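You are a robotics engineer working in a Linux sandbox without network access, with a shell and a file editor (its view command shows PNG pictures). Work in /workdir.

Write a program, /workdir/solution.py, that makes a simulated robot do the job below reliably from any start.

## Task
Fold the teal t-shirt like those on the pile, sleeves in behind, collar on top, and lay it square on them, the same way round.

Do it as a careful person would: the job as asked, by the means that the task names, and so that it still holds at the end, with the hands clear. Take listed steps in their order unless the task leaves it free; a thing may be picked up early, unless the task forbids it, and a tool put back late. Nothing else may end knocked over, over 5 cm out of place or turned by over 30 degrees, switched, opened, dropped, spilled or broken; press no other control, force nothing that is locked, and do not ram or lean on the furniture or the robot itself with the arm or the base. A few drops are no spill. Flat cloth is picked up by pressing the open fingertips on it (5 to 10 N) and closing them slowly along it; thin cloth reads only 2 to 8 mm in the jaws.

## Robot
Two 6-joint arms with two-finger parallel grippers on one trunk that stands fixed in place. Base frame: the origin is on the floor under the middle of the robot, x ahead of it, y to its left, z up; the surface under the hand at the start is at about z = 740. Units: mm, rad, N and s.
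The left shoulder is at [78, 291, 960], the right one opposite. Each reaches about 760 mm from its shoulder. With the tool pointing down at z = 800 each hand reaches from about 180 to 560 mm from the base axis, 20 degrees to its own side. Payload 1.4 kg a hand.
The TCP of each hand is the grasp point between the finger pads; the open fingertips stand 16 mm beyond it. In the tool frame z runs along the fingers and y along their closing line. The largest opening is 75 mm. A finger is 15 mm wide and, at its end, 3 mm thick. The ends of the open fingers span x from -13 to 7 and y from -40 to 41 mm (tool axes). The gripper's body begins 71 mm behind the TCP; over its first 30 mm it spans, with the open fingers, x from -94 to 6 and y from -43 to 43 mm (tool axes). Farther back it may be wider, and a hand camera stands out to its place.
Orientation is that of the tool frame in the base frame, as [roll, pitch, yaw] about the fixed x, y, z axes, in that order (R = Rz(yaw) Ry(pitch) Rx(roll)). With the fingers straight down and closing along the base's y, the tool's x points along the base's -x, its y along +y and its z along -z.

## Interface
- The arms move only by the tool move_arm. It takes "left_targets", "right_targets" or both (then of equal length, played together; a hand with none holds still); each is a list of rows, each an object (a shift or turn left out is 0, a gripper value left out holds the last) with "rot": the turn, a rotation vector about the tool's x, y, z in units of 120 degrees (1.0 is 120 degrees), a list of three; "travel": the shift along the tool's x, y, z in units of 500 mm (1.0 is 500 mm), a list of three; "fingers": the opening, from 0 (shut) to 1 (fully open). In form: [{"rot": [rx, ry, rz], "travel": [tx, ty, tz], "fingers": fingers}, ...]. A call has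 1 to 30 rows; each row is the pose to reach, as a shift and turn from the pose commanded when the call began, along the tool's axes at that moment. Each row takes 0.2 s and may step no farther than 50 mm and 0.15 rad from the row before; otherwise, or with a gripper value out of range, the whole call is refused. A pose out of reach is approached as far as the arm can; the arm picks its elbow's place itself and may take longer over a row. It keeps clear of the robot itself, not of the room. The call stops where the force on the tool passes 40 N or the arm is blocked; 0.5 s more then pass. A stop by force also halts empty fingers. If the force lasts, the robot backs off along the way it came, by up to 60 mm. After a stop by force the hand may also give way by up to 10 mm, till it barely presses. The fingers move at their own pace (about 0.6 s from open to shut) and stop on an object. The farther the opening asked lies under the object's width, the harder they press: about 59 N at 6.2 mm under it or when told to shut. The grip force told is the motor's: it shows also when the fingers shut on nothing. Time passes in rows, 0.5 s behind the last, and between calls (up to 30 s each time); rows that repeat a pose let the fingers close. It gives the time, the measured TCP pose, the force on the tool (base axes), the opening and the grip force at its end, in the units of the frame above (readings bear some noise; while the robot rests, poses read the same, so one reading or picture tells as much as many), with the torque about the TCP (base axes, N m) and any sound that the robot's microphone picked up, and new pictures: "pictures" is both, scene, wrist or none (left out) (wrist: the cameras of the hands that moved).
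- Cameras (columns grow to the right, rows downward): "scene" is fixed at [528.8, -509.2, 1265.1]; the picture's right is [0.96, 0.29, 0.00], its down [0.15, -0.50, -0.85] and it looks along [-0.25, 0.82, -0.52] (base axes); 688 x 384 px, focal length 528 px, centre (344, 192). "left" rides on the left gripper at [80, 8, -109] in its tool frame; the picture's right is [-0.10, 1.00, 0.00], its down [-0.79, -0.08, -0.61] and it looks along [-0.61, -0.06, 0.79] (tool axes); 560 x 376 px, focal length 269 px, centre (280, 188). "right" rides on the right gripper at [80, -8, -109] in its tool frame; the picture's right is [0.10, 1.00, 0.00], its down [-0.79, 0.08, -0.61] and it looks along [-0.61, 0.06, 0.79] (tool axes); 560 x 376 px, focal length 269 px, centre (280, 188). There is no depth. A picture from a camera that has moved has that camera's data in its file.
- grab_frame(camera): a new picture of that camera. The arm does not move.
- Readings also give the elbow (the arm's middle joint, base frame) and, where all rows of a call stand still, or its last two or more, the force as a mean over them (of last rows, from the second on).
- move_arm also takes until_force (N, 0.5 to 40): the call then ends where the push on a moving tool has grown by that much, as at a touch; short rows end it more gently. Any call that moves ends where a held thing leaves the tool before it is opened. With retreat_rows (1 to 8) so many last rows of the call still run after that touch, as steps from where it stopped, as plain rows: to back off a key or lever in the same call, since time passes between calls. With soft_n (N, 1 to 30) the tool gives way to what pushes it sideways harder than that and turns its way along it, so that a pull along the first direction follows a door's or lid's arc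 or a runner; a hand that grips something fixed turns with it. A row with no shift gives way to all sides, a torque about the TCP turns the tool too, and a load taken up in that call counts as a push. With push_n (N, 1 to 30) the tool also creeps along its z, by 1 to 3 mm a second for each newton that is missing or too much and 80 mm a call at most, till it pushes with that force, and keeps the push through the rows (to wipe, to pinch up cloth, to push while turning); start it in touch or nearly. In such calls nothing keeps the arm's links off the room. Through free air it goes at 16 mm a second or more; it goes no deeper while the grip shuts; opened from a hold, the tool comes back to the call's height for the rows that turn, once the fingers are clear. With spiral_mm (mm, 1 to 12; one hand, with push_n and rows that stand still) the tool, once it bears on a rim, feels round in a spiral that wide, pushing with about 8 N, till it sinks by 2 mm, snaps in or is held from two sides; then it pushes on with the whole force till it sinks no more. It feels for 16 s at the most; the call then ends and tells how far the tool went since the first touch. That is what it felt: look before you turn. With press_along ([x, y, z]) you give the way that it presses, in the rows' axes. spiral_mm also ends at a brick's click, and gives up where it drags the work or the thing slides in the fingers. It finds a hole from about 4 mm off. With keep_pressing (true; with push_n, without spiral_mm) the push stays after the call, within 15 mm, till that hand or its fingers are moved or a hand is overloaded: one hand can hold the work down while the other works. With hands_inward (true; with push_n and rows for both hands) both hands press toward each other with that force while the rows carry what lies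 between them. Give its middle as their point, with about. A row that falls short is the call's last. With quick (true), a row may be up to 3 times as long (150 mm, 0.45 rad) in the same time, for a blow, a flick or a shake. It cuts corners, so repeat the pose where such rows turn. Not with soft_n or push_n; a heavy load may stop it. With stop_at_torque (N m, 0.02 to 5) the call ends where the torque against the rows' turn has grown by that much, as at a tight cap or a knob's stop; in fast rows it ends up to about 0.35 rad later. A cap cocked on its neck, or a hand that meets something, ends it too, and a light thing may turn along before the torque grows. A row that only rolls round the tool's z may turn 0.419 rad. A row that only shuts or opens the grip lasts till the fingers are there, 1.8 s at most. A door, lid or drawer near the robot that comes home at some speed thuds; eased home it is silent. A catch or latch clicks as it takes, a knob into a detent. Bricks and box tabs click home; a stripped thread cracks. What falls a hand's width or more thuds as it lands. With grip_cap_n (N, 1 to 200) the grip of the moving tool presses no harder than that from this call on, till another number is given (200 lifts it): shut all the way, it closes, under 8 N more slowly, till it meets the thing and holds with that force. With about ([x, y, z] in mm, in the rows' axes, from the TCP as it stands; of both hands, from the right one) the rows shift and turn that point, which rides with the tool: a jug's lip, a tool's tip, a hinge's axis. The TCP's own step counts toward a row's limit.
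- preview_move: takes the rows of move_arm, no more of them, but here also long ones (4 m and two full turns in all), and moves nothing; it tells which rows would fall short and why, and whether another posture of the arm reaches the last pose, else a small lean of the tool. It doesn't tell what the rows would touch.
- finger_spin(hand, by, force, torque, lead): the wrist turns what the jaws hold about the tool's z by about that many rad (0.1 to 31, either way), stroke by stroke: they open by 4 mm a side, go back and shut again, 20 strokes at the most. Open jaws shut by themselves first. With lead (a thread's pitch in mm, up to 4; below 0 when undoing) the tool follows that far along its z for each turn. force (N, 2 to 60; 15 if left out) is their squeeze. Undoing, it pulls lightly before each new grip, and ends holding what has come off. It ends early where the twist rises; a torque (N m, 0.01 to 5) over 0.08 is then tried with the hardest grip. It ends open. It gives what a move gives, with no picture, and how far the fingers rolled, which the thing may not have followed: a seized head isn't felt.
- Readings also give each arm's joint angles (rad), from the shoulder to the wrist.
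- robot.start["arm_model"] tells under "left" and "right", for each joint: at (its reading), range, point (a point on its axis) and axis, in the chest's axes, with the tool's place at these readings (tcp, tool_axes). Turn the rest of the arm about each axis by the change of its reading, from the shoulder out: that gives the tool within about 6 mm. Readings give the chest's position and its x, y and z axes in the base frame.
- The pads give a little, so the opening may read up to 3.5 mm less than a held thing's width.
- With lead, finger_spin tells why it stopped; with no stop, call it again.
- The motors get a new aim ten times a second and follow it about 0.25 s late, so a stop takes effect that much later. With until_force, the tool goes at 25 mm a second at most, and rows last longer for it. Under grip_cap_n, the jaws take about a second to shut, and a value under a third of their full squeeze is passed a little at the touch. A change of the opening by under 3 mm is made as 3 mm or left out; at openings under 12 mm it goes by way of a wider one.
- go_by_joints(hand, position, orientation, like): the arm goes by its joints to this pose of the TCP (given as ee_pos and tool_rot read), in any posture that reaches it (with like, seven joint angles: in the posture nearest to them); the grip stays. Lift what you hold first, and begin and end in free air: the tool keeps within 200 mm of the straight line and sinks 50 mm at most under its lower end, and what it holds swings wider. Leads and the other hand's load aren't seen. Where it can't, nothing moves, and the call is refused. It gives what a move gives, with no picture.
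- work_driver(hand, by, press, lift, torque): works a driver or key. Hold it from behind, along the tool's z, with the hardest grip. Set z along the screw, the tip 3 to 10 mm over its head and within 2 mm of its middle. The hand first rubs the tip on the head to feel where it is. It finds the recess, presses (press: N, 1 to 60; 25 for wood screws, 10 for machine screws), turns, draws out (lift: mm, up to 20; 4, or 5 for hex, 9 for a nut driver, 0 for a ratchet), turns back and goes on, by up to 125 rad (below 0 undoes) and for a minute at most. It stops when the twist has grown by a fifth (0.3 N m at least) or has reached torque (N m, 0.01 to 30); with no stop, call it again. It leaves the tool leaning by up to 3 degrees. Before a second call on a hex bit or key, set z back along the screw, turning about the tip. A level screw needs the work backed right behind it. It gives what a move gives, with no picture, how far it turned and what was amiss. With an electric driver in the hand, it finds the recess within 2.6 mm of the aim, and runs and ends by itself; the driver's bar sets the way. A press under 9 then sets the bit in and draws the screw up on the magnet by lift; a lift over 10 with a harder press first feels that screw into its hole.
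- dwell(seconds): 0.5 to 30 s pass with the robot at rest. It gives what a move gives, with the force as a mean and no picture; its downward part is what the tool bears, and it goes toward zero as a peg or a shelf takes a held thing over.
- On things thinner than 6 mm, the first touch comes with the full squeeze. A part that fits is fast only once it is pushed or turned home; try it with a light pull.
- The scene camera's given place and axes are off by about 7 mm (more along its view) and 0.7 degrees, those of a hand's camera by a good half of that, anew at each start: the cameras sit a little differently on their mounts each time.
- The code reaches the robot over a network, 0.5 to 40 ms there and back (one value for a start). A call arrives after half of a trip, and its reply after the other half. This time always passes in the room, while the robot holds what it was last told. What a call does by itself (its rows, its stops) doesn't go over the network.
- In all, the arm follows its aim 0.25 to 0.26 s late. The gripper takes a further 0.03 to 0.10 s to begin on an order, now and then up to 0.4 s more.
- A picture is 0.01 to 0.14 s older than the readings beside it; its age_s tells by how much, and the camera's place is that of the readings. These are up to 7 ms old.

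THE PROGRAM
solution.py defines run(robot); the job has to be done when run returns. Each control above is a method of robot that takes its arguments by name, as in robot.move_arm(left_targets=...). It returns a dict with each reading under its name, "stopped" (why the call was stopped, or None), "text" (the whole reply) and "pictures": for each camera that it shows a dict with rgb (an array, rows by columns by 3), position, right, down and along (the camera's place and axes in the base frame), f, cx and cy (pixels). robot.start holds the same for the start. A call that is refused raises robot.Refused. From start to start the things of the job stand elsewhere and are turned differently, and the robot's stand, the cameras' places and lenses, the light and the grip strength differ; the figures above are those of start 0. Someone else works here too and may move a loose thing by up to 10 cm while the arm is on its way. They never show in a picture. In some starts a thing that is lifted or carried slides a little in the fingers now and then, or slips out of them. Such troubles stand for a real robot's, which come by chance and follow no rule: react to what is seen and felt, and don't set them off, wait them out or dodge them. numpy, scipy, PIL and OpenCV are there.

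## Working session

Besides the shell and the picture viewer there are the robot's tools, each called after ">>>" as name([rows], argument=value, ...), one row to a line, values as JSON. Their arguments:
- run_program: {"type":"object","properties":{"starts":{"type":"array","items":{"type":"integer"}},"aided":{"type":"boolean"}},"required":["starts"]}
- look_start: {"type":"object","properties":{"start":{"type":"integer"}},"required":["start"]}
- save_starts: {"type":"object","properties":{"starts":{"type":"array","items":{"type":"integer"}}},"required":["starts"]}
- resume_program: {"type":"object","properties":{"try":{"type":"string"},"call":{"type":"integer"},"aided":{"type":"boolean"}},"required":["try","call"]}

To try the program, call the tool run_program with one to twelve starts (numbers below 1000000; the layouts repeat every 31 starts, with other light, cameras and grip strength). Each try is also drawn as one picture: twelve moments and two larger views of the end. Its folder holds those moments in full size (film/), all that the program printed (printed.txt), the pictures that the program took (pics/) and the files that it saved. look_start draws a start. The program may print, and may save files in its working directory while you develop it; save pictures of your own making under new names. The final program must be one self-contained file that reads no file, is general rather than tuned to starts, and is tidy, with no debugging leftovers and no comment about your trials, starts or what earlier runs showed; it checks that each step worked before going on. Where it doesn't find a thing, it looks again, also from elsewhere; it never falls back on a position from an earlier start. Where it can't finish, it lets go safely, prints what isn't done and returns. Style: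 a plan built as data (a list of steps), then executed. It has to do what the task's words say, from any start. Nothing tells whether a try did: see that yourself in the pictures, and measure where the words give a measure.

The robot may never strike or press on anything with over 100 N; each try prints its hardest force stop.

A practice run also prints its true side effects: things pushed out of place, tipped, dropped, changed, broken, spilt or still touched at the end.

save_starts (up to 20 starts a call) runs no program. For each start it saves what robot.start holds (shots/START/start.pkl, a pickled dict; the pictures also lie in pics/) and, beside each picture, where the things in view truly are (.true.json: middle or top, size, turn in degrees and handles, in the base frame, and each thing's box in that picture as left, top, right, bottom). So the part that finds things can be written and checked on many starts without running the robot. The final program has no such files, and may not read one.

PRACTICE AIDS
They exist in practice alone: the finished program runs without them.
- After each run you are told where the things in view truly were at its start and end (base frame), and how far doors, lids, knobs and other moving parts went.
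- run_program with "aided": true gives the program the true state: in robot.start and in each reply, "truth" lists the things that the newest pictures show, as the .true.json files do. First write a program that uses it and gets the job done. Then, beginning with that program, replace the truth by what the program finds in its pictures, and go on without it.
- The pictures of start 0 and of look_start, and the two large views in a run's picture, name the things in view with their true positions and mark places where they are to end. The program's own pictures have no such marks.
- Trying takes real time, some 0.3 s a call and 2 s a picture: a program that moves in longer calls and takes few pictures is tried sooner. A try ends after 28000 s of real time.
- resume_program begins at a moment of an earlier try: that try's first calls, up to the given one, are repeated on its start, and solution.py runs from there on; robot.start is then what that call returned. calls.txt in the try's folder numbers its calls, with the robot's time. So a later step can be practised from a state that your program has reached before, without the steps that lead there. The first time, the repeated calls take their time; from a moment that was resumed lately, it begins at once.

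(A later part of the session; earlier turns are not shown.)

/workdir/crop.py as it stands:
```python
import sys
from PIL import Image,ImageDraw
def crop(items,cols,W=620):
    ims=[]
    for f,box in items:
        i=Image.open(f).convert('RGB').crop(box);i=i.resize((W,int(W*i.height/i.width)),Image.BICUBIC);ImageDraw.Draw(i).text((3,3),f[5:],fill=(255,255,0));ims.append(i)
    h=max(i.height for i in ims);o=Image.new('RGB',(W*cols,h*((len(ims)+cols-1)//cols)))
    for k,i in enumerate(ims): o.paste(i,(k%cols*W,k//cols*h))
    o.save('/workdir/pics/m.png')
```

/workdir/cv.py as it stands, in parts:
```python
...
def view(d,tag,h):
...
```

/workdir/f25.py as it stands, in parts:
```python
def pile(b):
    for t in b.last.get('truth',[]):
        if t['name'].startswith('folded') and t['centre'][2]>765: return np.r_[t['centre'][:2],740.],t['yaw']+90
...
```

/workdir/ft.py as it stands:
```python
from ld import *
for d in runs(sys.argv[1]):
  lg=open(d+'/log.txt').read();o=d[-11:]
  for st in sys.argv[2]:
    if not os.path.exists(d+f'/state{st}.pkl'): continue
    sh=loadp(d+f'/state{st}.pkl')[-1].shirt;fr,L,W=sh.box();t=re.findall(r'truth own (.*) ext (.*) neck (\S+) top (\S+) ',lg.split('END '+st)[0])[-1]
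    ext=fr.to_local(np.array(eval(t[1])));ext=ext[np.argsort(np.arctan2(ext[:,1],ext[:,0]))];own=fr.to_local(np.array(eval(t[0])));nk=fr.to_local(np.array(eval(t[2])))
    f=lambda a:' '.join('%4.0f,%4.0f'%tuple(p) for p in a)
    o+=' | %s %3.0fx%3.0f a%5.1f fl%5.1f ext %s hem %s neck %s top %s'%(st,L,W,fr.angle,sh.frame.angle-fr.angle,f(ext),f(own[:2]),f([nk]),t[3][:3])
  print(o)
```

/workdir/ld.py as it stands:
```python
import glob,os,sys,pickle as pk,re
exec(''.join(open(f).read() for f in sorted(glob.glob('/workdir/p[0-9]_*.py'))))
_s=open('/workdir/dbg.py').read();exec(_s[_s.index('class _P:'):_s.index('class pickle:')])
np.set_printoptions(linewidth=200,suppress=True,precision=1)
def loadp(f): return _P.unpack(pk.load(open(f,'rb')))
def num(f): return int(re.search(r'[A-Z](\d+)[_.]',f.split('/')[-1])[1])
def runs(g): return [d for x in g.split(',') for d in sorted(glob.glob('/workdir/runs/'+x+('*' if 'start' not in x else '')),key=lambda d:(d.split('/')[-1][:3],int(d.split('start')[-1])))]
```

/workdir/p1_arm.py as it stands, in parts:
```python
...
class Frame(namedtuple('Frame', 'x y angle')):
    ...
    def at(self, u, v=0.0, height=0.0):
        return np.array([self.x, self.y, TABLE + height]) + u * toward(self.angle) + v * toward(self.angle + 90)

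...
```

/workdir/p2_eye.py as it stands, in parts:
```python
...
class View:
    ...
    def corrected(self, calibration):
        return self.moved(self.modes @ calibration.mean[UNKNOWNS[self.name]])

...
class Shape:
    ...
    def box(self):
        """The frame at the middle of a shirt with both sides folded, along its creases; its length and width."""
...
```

>>> run_program(starts=[22,13,9,18,19,28,11,17,3,26,29,30], aided=true)

```text
start 22: the program ran to its end; ended at 167 s after 81 calls; force stops 0; side effects: none; picture: runs/052_start22/film.png
truly, at the start (base frame, mm): teal t-shirt middle [494.0, 66.0, 742.0], its own corners (two of the hem, then the upper outer ends) [[263.0, 233.0, 742.0], [262.0, -100.0, 742.0], [608.0, -186.0, 743.0], [609.0, 318.0, 743.0]], the middle of its top edge [697.0, 66.0, 742.0], 100% lying open
truly, at the end (base frame, mm): teal t-shirt middle [497.0, -355.0, 789.0], its own corners (two of the hem, then the upper outer ends) [[599.0, -308.0, 758.0], [581.0, -393.0, 796.0], [561.0, -331.0, 783.0], [531.0, -417.0, 801.0]], the middle of its top edge [605.0, -398.0, 790.0], 29% lying open; folded teal t-shirt middle [476.0, -398.0, 771.0], turned -123.0 degrees; folded teal t-shirt middle [506.0, -372.0, 750.0], turned -120.0 degrees
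Stopped, as the shirt doesn't lie square on the pile. Not done: have it square on the pile.

start 13: the program ran to its end; ended at 168 s after 77 calls; force stops 0; side effects: none; picture: runs/052_start13/film.png
truly, at the start (base frame, mm): teal t-shirt middle [501.0, 47.0, 742.0], its own corners (two of the hem, then the upper outer ends) [[226.0, 125.0, 742.0], [339.0, -188.0, 742.0], [694.0, -151.0, 743.0], [523.0, 324.0, 743.0]], the middle of its top edge [692.0, 116.0, 742.0], 100% lying open; folded teal t-shirt middle [325.0, -325.0, 771.0], turned -80.0 degrees; folded teal t-shirt middle [336.0, -313.0, 750.0], turned -83.0 degrees
truly, at the end (base frame, mm): teal t-shirt middle [315.0, -317.0, 793.0], its own corners (two of the hem, then the upper outer ends) [[385.0, -238.0, 787.0], [421.0, -355.0, 790.0], [360.0, -273.0, 787.0], [375.0, -362.0, 806.0]], the middle of its top edge [433.0, -314.0, 783.0], 30% lying open; folded teal t-shirt middle [325.0, -325.0, 771.0], turned -80.0 degrees; folded teal t-shirt middle [336.0, -313.0, 750.0], turned -83.0 degrees

start 9: the program ran to its end; ended at 146 s after 70 calls; force stops 0; side effects: none; picture: runs/052_start9/film.png
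truly, at the start (base frame, mm): teal t-shirt middle [451.0, -116.0, 742.0], its own corners (two of the hem, then the upper outer ends) [[220.0, 52.0, 742.0], [219.0, -281.0, 742.0], [564.0, -369.0, 743.0], [567.0, 136.0, 743.0]], the middle of its top edge [654.0, -117.0, 742.0], 100% lying open; folded teal t-shirt middle [498.0, -509.0, 771.0], turned -56.0 degrees; folded teal t-shirt middle [503.0, -504.0, 750.0], turned -59.0 degrees
truly, at the end (base frame, mm): teal t-shirt middle [490.0, -520.0, 792.0], its own corners (two of the hem, then the upper outer ends) [[532.0, -434.0, 790.0], [582.0, -517.0, 791.0], [515.0, -457.0, 794.0], [556.0, -526.0, 790.0]], the middle of its top edge [603.0, -469.0, 783.0], 32% lying open; folded teal t-shirt middle [498.0, -509.0, 771.0], turned -56.0 degrees; folded teal t-shirt middle [503.0, -504.0, 750.0], turned -59.0 degrees

start 18: the program ran to its end; ended at 171 s after 78 calls; force stops 0; side effects: none; picture: runs/052_start18/film.png
truly, at the start (base frame, mm): teal t-shirt middle [498.0, 44.0, 742.0], its own corners (two of the hem, then the upper outer ends) [[234.0, 153.0, 742.0], [311.0, -171.0, 742.0], [668.0, -174.0, 743.0], [551.0, 316.0, 743.0]], the middle of its top edge [695.0, 91.0, 742.0], 100% lying open; folded teal t-shirt middle [457.0, -308.0, 771.0], turned -120.0 degrees; folded teal t-shirt middle [466.0, -305.0, 750.0], turned -123.0 degrees
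truly, at the end (base frame, mm): teal t-shirt middle [462.0, -295.0, 793.0], its own corners (two of the hem, then the upper outer ends) [[576.0, -257.0, 780.0], [532.0, -365.0, 790.0], [522.0, -276.0, 789.0], [496.0, -363.0, 807.0]], the middle of its top edge [569.0, -345.0, 780.0], 30% lying open; folded teal t-shirt middle [457.0, -308.0, 771.0], turned -120.0 degrees; folded teal t-shirt middle [466.0, -305.0, 750.0], turned -123.0 degrees

start 19: the program ran to its end; ended at 176 s after 79 calls; force stops 0; side effects: none; picture: runs/052_start19/film.png
truly, at the start (base frame, mm): teal t-shirt middle [521.0, -55.0, 742.0], its own corners (two of the hem, then the upper outer ends) [[300.0, 125.0, 742.0], [280.0, -207.0, 742.0], [620.0, -314.0, 743.0], [651.0, 189.0, 743.0]], the middle of its top edge [724.0, -68.0, 742.0], 100% lying open
truly, at the end (base frame, mm): teal t-shirt middle [475.0, -569.0, 792.0], its own corners (two of the hem, then the upper outer ends) [[572.0, -513.0, 786.0], [565.0, -615.0, 793.0], [526.0, -529.0, 793.0], [518.0, -618.0, 791.0]], the middle of its top edge [585.0, -596.0, 783.0], 29% lying open; folded teal t-shirt middle [480.0, -586.0, 771.0], turned -102.0 degrees; folded teal t-shirt middle [490.0, -588.0, 750.0], turned -104.0 degrees

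start 28: the program ran to its end; ended at 181 s after 81 calls; force stops 0; side effects: none; picture: runs/052_start28/film.png
truly, at the start (base frame, mm): teal t-shirt middle [491.0, -72.0, 742.0], its own corners (two of the hem, then the upper outer ends) [[227.0, 35.0, 742.0], [305.0, -288.0, 742.0], [661.0, -291.0, 743.0], [544.0, 200.0, 743.0]], the middle of its top edge [688.0, -25.0, 742.0], 100% lying open
truly, at the end (base frame, mm): teal t-shirt middle [438.0, -616.0, 792.0], its own corners (two of the hem, then the upper outer ends) [[483.0, -509.0, 781.0], [533.0, -606.0, 801.0], [459.0, -563.0, 793.0], [519.0, -587.0, 789.0]], the middle of its top edge [545.0, -595.0, 795.0], 30% lying open; folded teal t-shirt middle [454.0, -630.0, 771.0], turned -68.0 degrees; folded teal t-shirt middle [462.0, -621.0, 750.0], turned -71.0 degrees
Stopped, as the shirt doesn't lie square on the pile. Not done: have it square on the pile.

start 11: the program ran to its end; ended at 168 s after 76 calls; force stops 0; side effects: none; picture: runs/052_start11/film.png
truly, at the start (base frame, mm): teal t-shirt middle [437.0, 27.0, 742.0], its own corners (two of the hem, then the upper outer ends) [[197.0, 181.0, 742.0], [215.0, -151.0, 742.0], [565.0, -219.0, 743.0], [538.0, 285.0, 743.0]], the middle of its top edge [640.0, 38.0, 742.0], 100% lying open; folded teal t-shirt middle [281.0, -466.0, 771.0], turned -107.0 degrees; folded teal t-shirt middle [291.0, -465.0, 750.0], turned -109.0 degrees
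truly, at the end (base frame, mm): teal t-shirt middle [268.0, -449.0, 793.0], its own corners (two of the hem, then the upper outer ends) [[365.0, -397.0, 786.0], [353.0, -490.0, 792.0], [317.0, -410.0, 792.0], [310.0, -521.0, 797.0]], the middle of its top edge [382.0, -482.0, 783.0], 29% lying open; folded teal t-shirt middle [281.0, -466.0, 771.0], turned -107.0 degrees; folded teal t-shirt middle [291.0, -465.0, 750.0], turned -109.0 degrees

start 17: the program ran to its end; ended at 161 s after 71 calls; force stops 0; side effects: none; picture: runs/052_start17/film.png
truly, at the start (base frame, mm): teal t-shirt middle [417.0, -103.0, 742.0], its own corners (two of the hem, then the upper outer ends) [[185.0, 63.0, 742.0], [186.0, -270.0, 742.0], [532.0, -355.0, 743.0], [531.0, 150.0, 743.0]], the middle of its top edge [620.0, -102.0, 742.0], 100% lying open
truly, at the end (base frame, mm): teal t-shirt middle [317.0, -528.0, 794.0], its own corners (two of the hem, then the upper outer ends) [[420.0, -522.0, 786.0], [381.0, -590.0, 789.0], [384.0, -501.0, 797.0], [361.0, -591.0, 792.0]], the middle of its top edge [422.0, -577.0, 783.0], 28% lying open; folded teal t-shirt middle [329.0, -536.0, 771.0], turned -116.0 degrees; folded teal t-shirt middle [338.0, -532.0, 750.0], turned -119.0 degrees

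start 3: the program ran to its end; ended at 168 s after 77 calls; force stops 0; side effects: none; picture: runs/052_start3/film.png
truly, at the start (base frame, mm): teal t-shirt middle [463.0, 67.0, 742.0], its own corners (two of the hem, then the upper outer ends) [[201.0, 179.0, 742.0], [273.0, -146.0, 742.0], [630.0, -154.0, 743.0], [520.0, 339.0, 743.0]], the middle of its top edge [661.0, 112.0, 742.0], 100% lying open; folded teal t-shirt middle [461.0, -310.0, 771.0], turned -69.0 degrees; folded teal t-shirt middle [469.0, -301.0, 750.0], turned -72.0 degrees
truly, at the end (base frame, mm): teal t-shirt middle [448.0, -305.0, 792.0], its own corners (two of the hem, then the upper outer ends) [[497.0, -209.0, 786.0], [546.0, -308.0, 790.0], [474.0, -245.0, 788.0], [514.0, -327.0, 795.0]], the middle of its top edge [563.0, -264.0, 783.0], 31% lying open; folded teal t-shirt middle [461.0, -310.0, 771.0], turned -69.0 degrees; folded teal t-shirt middle [469.0, -301.0, 750.0], turned -72.0 degrees

start 26: the program ran to its end; ended at 166 s after 78 calls; force stops 0; side effects: none; picture: runs/052_start26/film.png
truly, at the start (base frame, mm): teal t-shirt middle [516.0, 80.0, 742.0], its own corners (two of the hem, then the upper outer ends) [[244.0, 168.0, 742.0], [346.0, -149.0, 742.0], [702.0, -125.0, 743.0], [548.0, 355.0, 743.0]], the middle of its top edge [709.0, 142.0, 742.0], 100% lying open; folded teal t-shirt middle [497.0, -367.0, 771.0], turned -109.0 degrees; folded teal t-shirt middle [506.0, -365.0, 750.0], turned -111.0 degrees
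truly, at the end (base frame, mm): teal t-shirt middle [490.0, -350.0, 792.0], its own corners (two of the hem, then the upper outer ends) [[585.0, -324.0, 788.0], [571.0, -409.0, 792.0], [547.0, -316.0, 792.0], [528.0, -413.0, 796.0]], the middle of its top edge [602.0, -388.0, 783.0], 29% lying open; folded teal t-shirt middle [495.0, -369.0, 771.0], turned -109.0 degrees; folded teal t-shirt middle [505.0, -366.0, 750.0], turned -112.0 degrees

start 29: the program ran to its end; ended at 164 s after 71 calls; force stops 0; side effects: none; picture: runs/052_start29/film.png
truly, at the start (base frame, mm): teal t-shirt middle [471.0, 99.0, 742.0], its own corners (two of the hem, then the upper outer ends) [[253.0, 282.0, 742.0], [228.0, -50.0, 742.0], [567.0, -162.0, 743.0], [604.0, 342.0, 743.0]], the middle of its top edge [673.0, 83.0, 742.0], 100% lying open; folded teal t-shirt middle [482.0, -442.0, 771.0], turned -100.0 degrees; folded teal t-shirt middle [491.0, -444.0, 750.0], turned -103.0 degrees
truly, at the end (base frame, mm): teal t-shirt middle [471.0, -430.0, 792.0], its own corners (two of the hem, then the upper outer ends) [[552.0, -349.0, 783.0], [551.0, -450.0, 791.0], [530.0, -390.0, 787.0], [513.0, -485.0, 796.0]], the middle of its top edge [593.0, -449.0, 783.0], 31% lying open; folded teal t-shirt middle [482.0, -442.0, 771.0], turned -100.0 degrees; folded teal t-shirt middle [491.0, -444.0, 750.0], turned -103.0 degrees

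start 30: the program ran to its end; ended at 172 s after 78 calls; force stops 0; side effects: none; picture: runs/052_start30/film.png
truly, at the start (base frame, mm): teal t-shirt middle [506.0, -120.0, 742.0], its own corners (two of the hem, then the upper outer ends) [[283.0, 57.0, 742.0], [267.0, -275.0, 742.0], [608.0, -378.0, 743.0], [633.0, 126.0, 743.0]], the middle of its top edge [709.0, -130.0, 742.0], 100% lying open; folded teal t-shirt middle [379.0, -407.0, 771.0], turned -102.0 degrees; folded teal t-shirt middle [389.0, -409.0, 750.0], turned -105.0 degrees
truly, at the end (base frame, mm): teal t-shirt middle [372.0, -394.0, 792.0], its own corners (two of the hem, then the upper outer ends) [[477.0, -351.0, 787.0], [448.0, -451.0, 791.0], [426.0, -354.0, 796.0], [419.0, -453.0, 791.0]], the middle of its top edge [482.0, -426.0, 783.0], 29% lying open; folded teal t-shirt middle [379.0, -407.0, 771.0], turned -102.0 degrees; folded teal t-shirt middle [389.0, -409.0, 750.0], turned -105.0 degrees
```

```bash
cd /workdir && python3 gv.py '052*' 4; cp pics/m.png pics/a.png; python3 tv.py '052*' H 1.6; cp pics/m.png pics/b.png; python3 ft.py 052 H; grep -h "cross \[" runs/052_start{3,9,11,13,17,18,19,22,26,28,29,30}/log.txt
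```

```text
/052_start3 ext [[-112, 94], [-86, -86], [103, -90], [100, 96]] neck [112.   6.] fit [-3.  4.] ang 3.3 fl 1.7 pile err [ 0.6 -0.2 -0.6]
/052_start9 ext [[-108, 91], [-104, -85], [85, -120], [106, 83]] neck [109. -26.] fit [-4. -8.] ang -2.4 fl -5.8 pile err [ 5.   2.3 -0.3]
052_start11 ext [[-93, -75], [103, -73], [90, 96], [-123, 83]] neck [101.  14.] fit [1. 7.] ang 4.4 fl 6.0 pile err [ 3.1 -3.4 -0. ]
052_start13 ext [[-110, 88], [-98, -60], [91, -99], [104, 83]] neck [108.  -8.] fit [-2.  5.] ang 2.4 fl 1.6 pile err [ 1.4  3.9 -0.7]
052_start17 ext [[-95, -80], [118, -48], [80, 110], [-118, 77]] neck [102.   4.] fit [-7. -1.] ang 5.1 fl 3.1 pile err [-0.9  0.2 -1.3]
052_start18 ext [[-85, -81], [115, -73], [95, 111], [-109, 78]] neck [115.  24.] fit [3. 8.] ang 4.6 fl 6.2 pile err [ 8.3  4.2 -0.3]
052_start19 ext [[-76, -84], [107, -73], [84, 116], [-123, 78]] neck [105.  12.] fit [1. 6.] ang 7.0 fl 5.5 pile err [0.1 2.2 0.7]
052_start22 ext [[-63, -61], [125, -23], [17, 184], [-132, 84]] neck [108.  70.] fit [-2. -1.] ang 4.6 fl 7.7 pile err [ 5.5 35.5  6.1]
052_start26 ext [[-88, -77], [122, -38], [92, 112], [-125, 85]] neck [107.  17.] fit [2. 2.] ang 3.7 fl 4.6 pile err [ 5.5  7.7 -0.5]
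052_start28 ext [[-110, 89], [-91, -74], [99, -84], [73, 131]] neck [97. -2.] fit [-4. 13.] ang 8.9 fl 7.8 pile err [ 2.6 -2.2 -0.6]
052_start29 ext [[-90, -82], [109, -84], [90, 105], [-114, 80]] neck [111.  12.] fit [3. 3.] ang 6.0 fl 7.3 pile err [ 1.4  3.5 -1.1]
052_start30 ext [[-101, -61], [100, -86], [90, 111], [-114, 90]] neck [105.   3.] fit [-0.  5.] ang 3.1 fl 0.9 pile err [ 1.7  0.4 -0.6]
/052_start3 | H 236x190 a 23.4 fl  2.0 ext -114, -84   96,-100  105,  85 -106,  93 hem   68,  57   51, -42 neck  109,  -4 top 774
/052_start9 | H 238x195 a 33.5 fl  3.0 ext -116, -91   97,-101   96,  91 -117,  91 hem   56,  39   57, -51 neck  107,  -7 top 773
052_start11 | H 241x181 a-16.1 fl  0.2 ext -115, -85   94, -91  100,  85 -116,  79 hem   58,  45   50, -44 neck  103,  -2 top 774
052_start13 | H 240x192 a 13.6 fl -1.8 ext -111, -89   94,-110  103,  79 -114,  80 hem   61,  46   54, -38 neck  110, -11 top 771
052_start17 | H 242x192 a-22.4 fl  1.1 ext -114, -82   94, -78   91, 101 -109,  79 hem   74,  28   63, -44 neck  107,   5 top 773
052_start18 | H 241x189 a 44.3 fl -3.5 ext -118, -78   90,-104  100,  77 -112,  84 hem   69,  68   55, -34 neck  107,  -6 top 773
052_start19 | H 235x186 a  9.2 fl  0.0 ext -113, -77  100, -87   90, 100 -115,  86 hem   48,  39   47, -37 neck  105,   2 top 777
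052_start22 | H 242x190 a 37.9 fl -2.3 ext -121, -79   94, -94   95,  93 -120,  83 hem   14,  49   17, -28 neck  101,   6 top 777
052_start26 | H 240x185 a 43.9 fl -1.3 ext -118, -80  114, -56  102,  88 -119,  90 hem   66,  41   53, -35 neck  103,  -0 top 773
052_start28 | H 240x185 a 20.6 fl  1.3 ext -122, -73  100, -93   98,  98 -116,  78 hem   72,  29   53, -57 neck  107,  -3 top 773
052_start29 | H 244x188 a 22.8 fl  3.1 ext -111, -93  100,-100  100,  87 -127,  71 hem   42,  76   60, -26 neck  110,  -0 top 776
052_start30 | H 234x188 a -5.4 fl -0.2 ext -120, -72   99, -96   95,  92 -105,  89 hem   66,  43   60, -51 neck  107,  -6 top 775
  cross [619.3 -11.9  23.4] [634.4 -17.2  20.4] held [-80.4 -58.6] tilt 4 n 35
  cross [ 592.6 -172.1   33.5] [ 602.1 -179.7   33.7] held [-87.5 -62.2] tilt 0 n 35
  cross [ 587.8 -322.7  -16.1] [ 598.3 -343.   -17. ] held [-87.9 -56.7] tilt 0 n 35
  cross [526.5 -53.5  13.6] [551.9 -67.    9.3] held [-87.7 -54.2] tilt 0 n 35
  cross [ 665.3 -437.9  -22.4] [ 661.2 -466.5  -27.3] held [-85.2 -56.3] tilt 0 n 35
  cross [ 687.  -147.4   44.3] [ 697.8 -154.8   35.7] held [-82.3 -62.2] tilt 26 n 29
  cross [ 702.6 -381.2    9.2] [ 717.9 -379.9   22.4] held [-76.8 -64.5] tilt 20 n 32
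  cross [ 696.9 -171.4   37.9] [ 713.8 -196.9   45.1] held [-79.  -69.7] tilt 25 n 29
  cross [ 683.8 -176.1   43.9] [ 701.5 -169.3   46.5] held [-80.6 -65.1] tilt 25 n 29
  cross [ 615.5 -315.1   20.6] [ 625.  -335.3   21.4] held [-94.3 -57.7] tilt 0 n 35
  cross [ 701.8 -220.3   22.8] [ 720.4 -233.9   22.6] held [-72.6 -64.6] tilt 21 n 32
  cross [ 674.4 -232.4   -5.4] [ 685.4 -255.9  -12.6] held [-85.6 -52.3] tilt 0 n 35/workdir/tv.py:16: RuntimeWarning: divide by zero encountered in divide
  L,V=o['left'];w=np.clip(.5+V/30,0,1)[...,None];L=L*(np.median(im,axis=(0,1))/np.median(L,axis=(0,1)));im=w*L+(1-w)*im
/workdir/tv.py:16: RuntimeWarning: invalid value encountered in multiply
  L,V=o['left'];w=np.clip(.5+V/30,0,1)[...,None];L=L*(np.median(im,axis=(0,1))/np.median(L,axis=(0,1)));im=w*L+(1-w)*im
/workdir/tv.py:17: RuntimeWarning: invalid value encountered in cast
  im=np.ascontiguousarray(np.clip(im*(125/np.percentile(im[...,1],60)),0,255).astype('u1'))
```

View /workdir/pics/a.png

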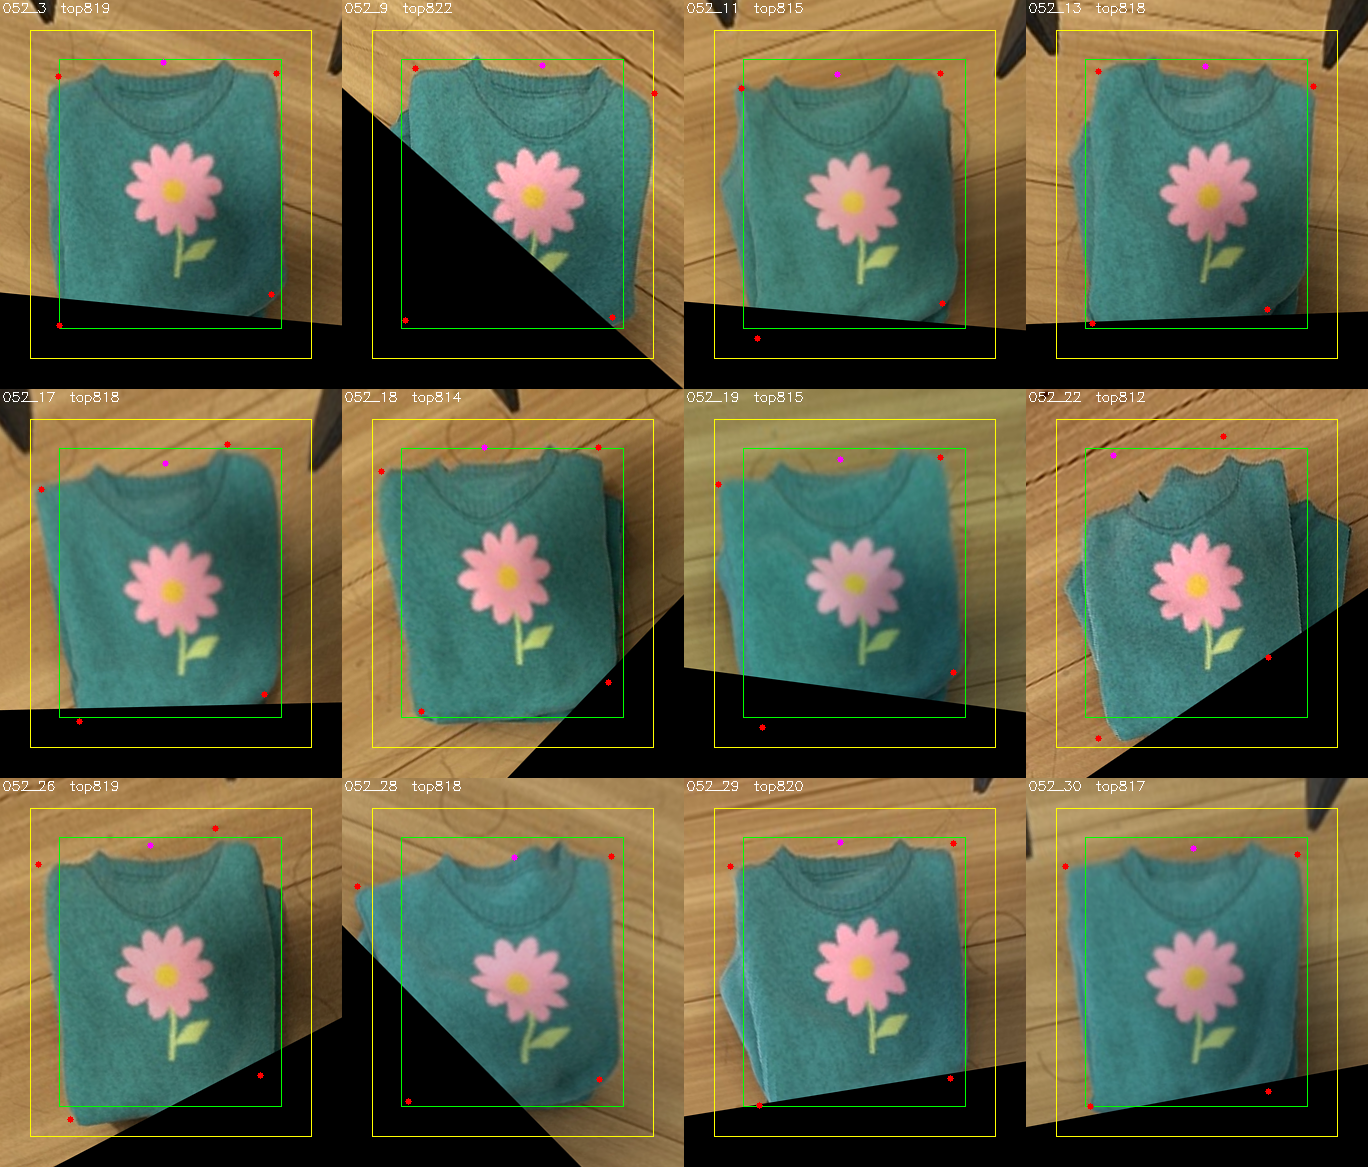

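View /workdir/pics/b.png

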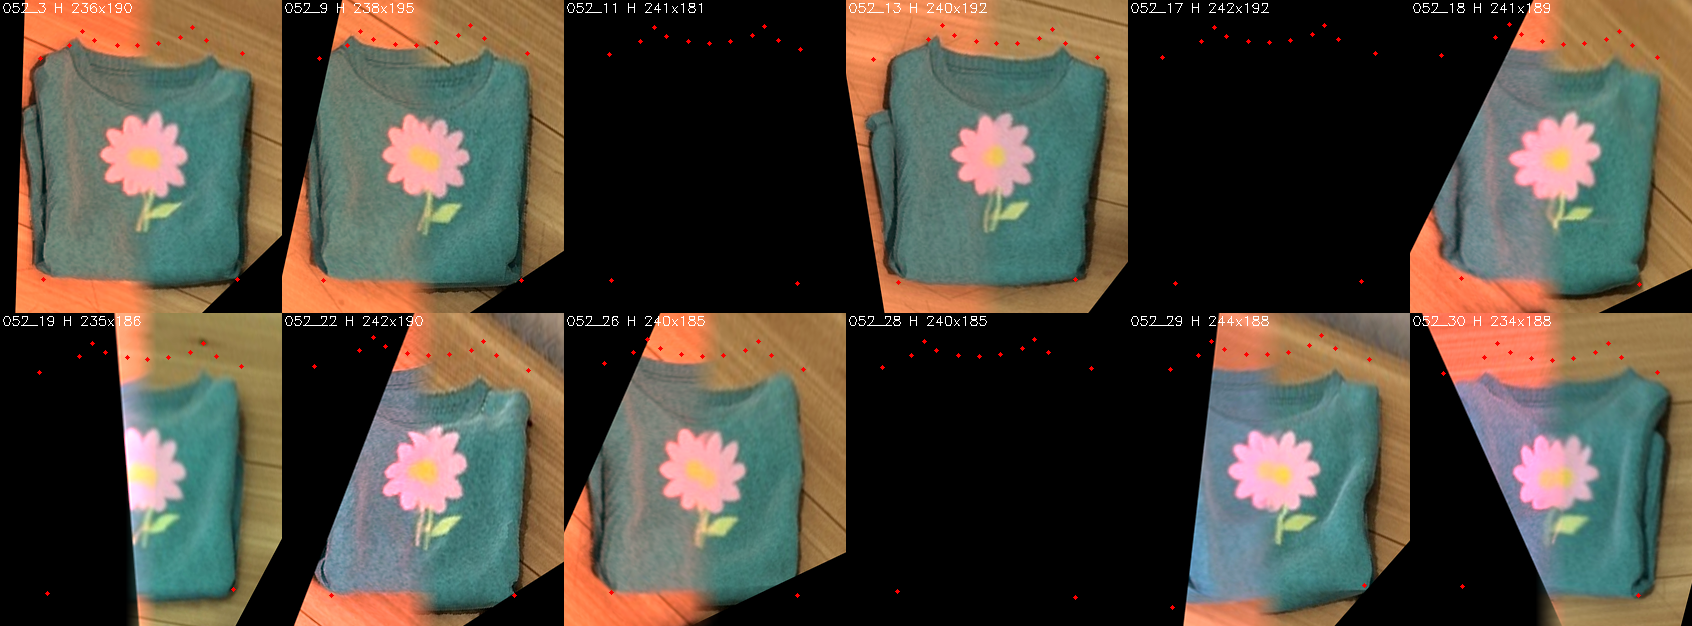

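```bash
cd /workdir; cat > cp.py <<'E'
# cp.py RUNS TAGS cam u v z radius cols : crops round a point of the pile's frame
from cv import *
from crop import crop
it=[];a=sys.argv
for d in runs(a[1]):
    job=loadp(sorted(glob.glob(d+'/state?.pkl'))[-1])[-1];p=job.pile.box()[0].at(float(a[4]),float(a[5]),float(a[6]))
    for k in a[2].split(','):
        if '-' in k: k=k[0]+str(sorted(num(f) for f in glob.glob(f'{d}/{k[0]}*_{a[3]}.jpg'))[int(k[1:])])
        v=view(d,k,a[3]);pl,ax=v.corrected(job.arms.calibration);q=(p-pl)@ax;c=q[:2]/q[2]*v.focal+v.centre;r=float(a[7])*v.focal/q[2]
        it.append((f'{d}/{k}_{a[3]}.jpg',tuple(int(x) for x in (c[0]-r,c[1]-.8*r,c[0]+r,c[1]+.8*r))))
crop(it,int(a[8]),min(420,1600//int(a[8])))
E
python3 cp.py '052*' I-2 right -50 -30 60 110 6; cp pics/m.png pics/a.png; sed -n '/STEP I/,/END I/p' runs/052_start22/log.txt | cut -c1-150; python3 -c "
from crop import crop
crop([(f'runs/052_start22/I{k}_right.jpg',(0,0,560,300)) for k in range(1,7)],3,520)"
```

```text
STEP I lay
   c62 t136   | l 513,227,945,-89,35,2 lag -0,-0,2,0,0,0 F0,-1,1 g74.8
   c63 t139   | r 648,-275,846,-13,29,10 lag -3,1,4,0,0,-0 F-2,-0,0 g49.0
   c64 t140 [I0]  | r 658,-277,792,-13,29,10 lag -3,-0,4,-0,-0,0 F-8,0,0 g49.0
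  undisturbed True
   c65 t141   | r 664,-277,770,-13,30,10 lag 0,-1,8,0,0,0 F-3,-0,0 g49.0
   c66 t142   | r 672,-277,749,-13,31,10 lag 12,-2,27,0,3,1 F-10,-1,6 g49.0
   c67 t144 [I1]  | r 677,-275,748,-13,32,11 lag 17,1,26,1,4,1 F-8,0,5 g4.2
  cross [ 696.9 -171.4   37.9] [ 713.8 -196.9   45.1] held [-79.  -69.7] tilt 25 n 29
   c68 t146 [I2]  | r 677,-258,820,-14,32,20 lag -3,-1,-14,-0,-1,-1 F7,-1,-2 g4.1
   c69 t148 [I3]  | r 562,-372,827,-49,24,19 lag -3,6,-9,1,-1,-0 F7,-1,-1 g4.1
   c70 t150 [I4]  | r 463,-389,837,-74,25,20 lag 5,1,-2,1,0,-0 F4,-1,-1 g4.1
   c71 t151 [I5]  | r 409,-394,813,-78,25,21 lag 4,2,1,1,-0,1 F4,-0,-1 g4.1
   c72 t152 [I6]  | r 401,-400,798,-78,26,21 lag 7,0,6,1,0,1 F-3,2,2 g4.1
   c73 t154   | r 399,-400,796,-78,26,20 lag 5,-0,4,0,1,1 F-1,0,1 g22.1
   c74 t154   | r 383,-389,826,-78,25,20 lag 3,-2,1,0,0,0 F2,-1,-0 g22.1
   c75 t156   | r 378,-385,900,-78,25,19 lag -1,2,-5,0,-0,-1 F3,-1,-1 g22.1
   c76 t158 [I7]  | r 435,-325,1032,-44,15,7 lag -2,-1,-1,-0,0,0 F-2,0,-2 g75.0
   c77 t162 [I8]  | r 434,-404,1017,46,9,-10 lag 2,-0,-3,-0,-0,0 F2,0,-1 g75.0
   c78 t164 [I9]  | r 420,-365,1028,1,15,-1 lag 1,-0,-4,0,-1,0 F-0,0,-2 g75.0
  locate 6 [ 189.4 -266.4  -19.   211.    89.7  128.3  198.2   73.4  140.1] m0.67 box [ 497.3 -371.2  -22.3  241.8  215.8]
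  truth own [[599, -308, 758], [581, -393, 796], [561, -331, 783], [531, -417, 801]] ext [[390, -415], [568, -485], [590, -253], [411, -256]] neck 605
  END I call 78 real 1182
```

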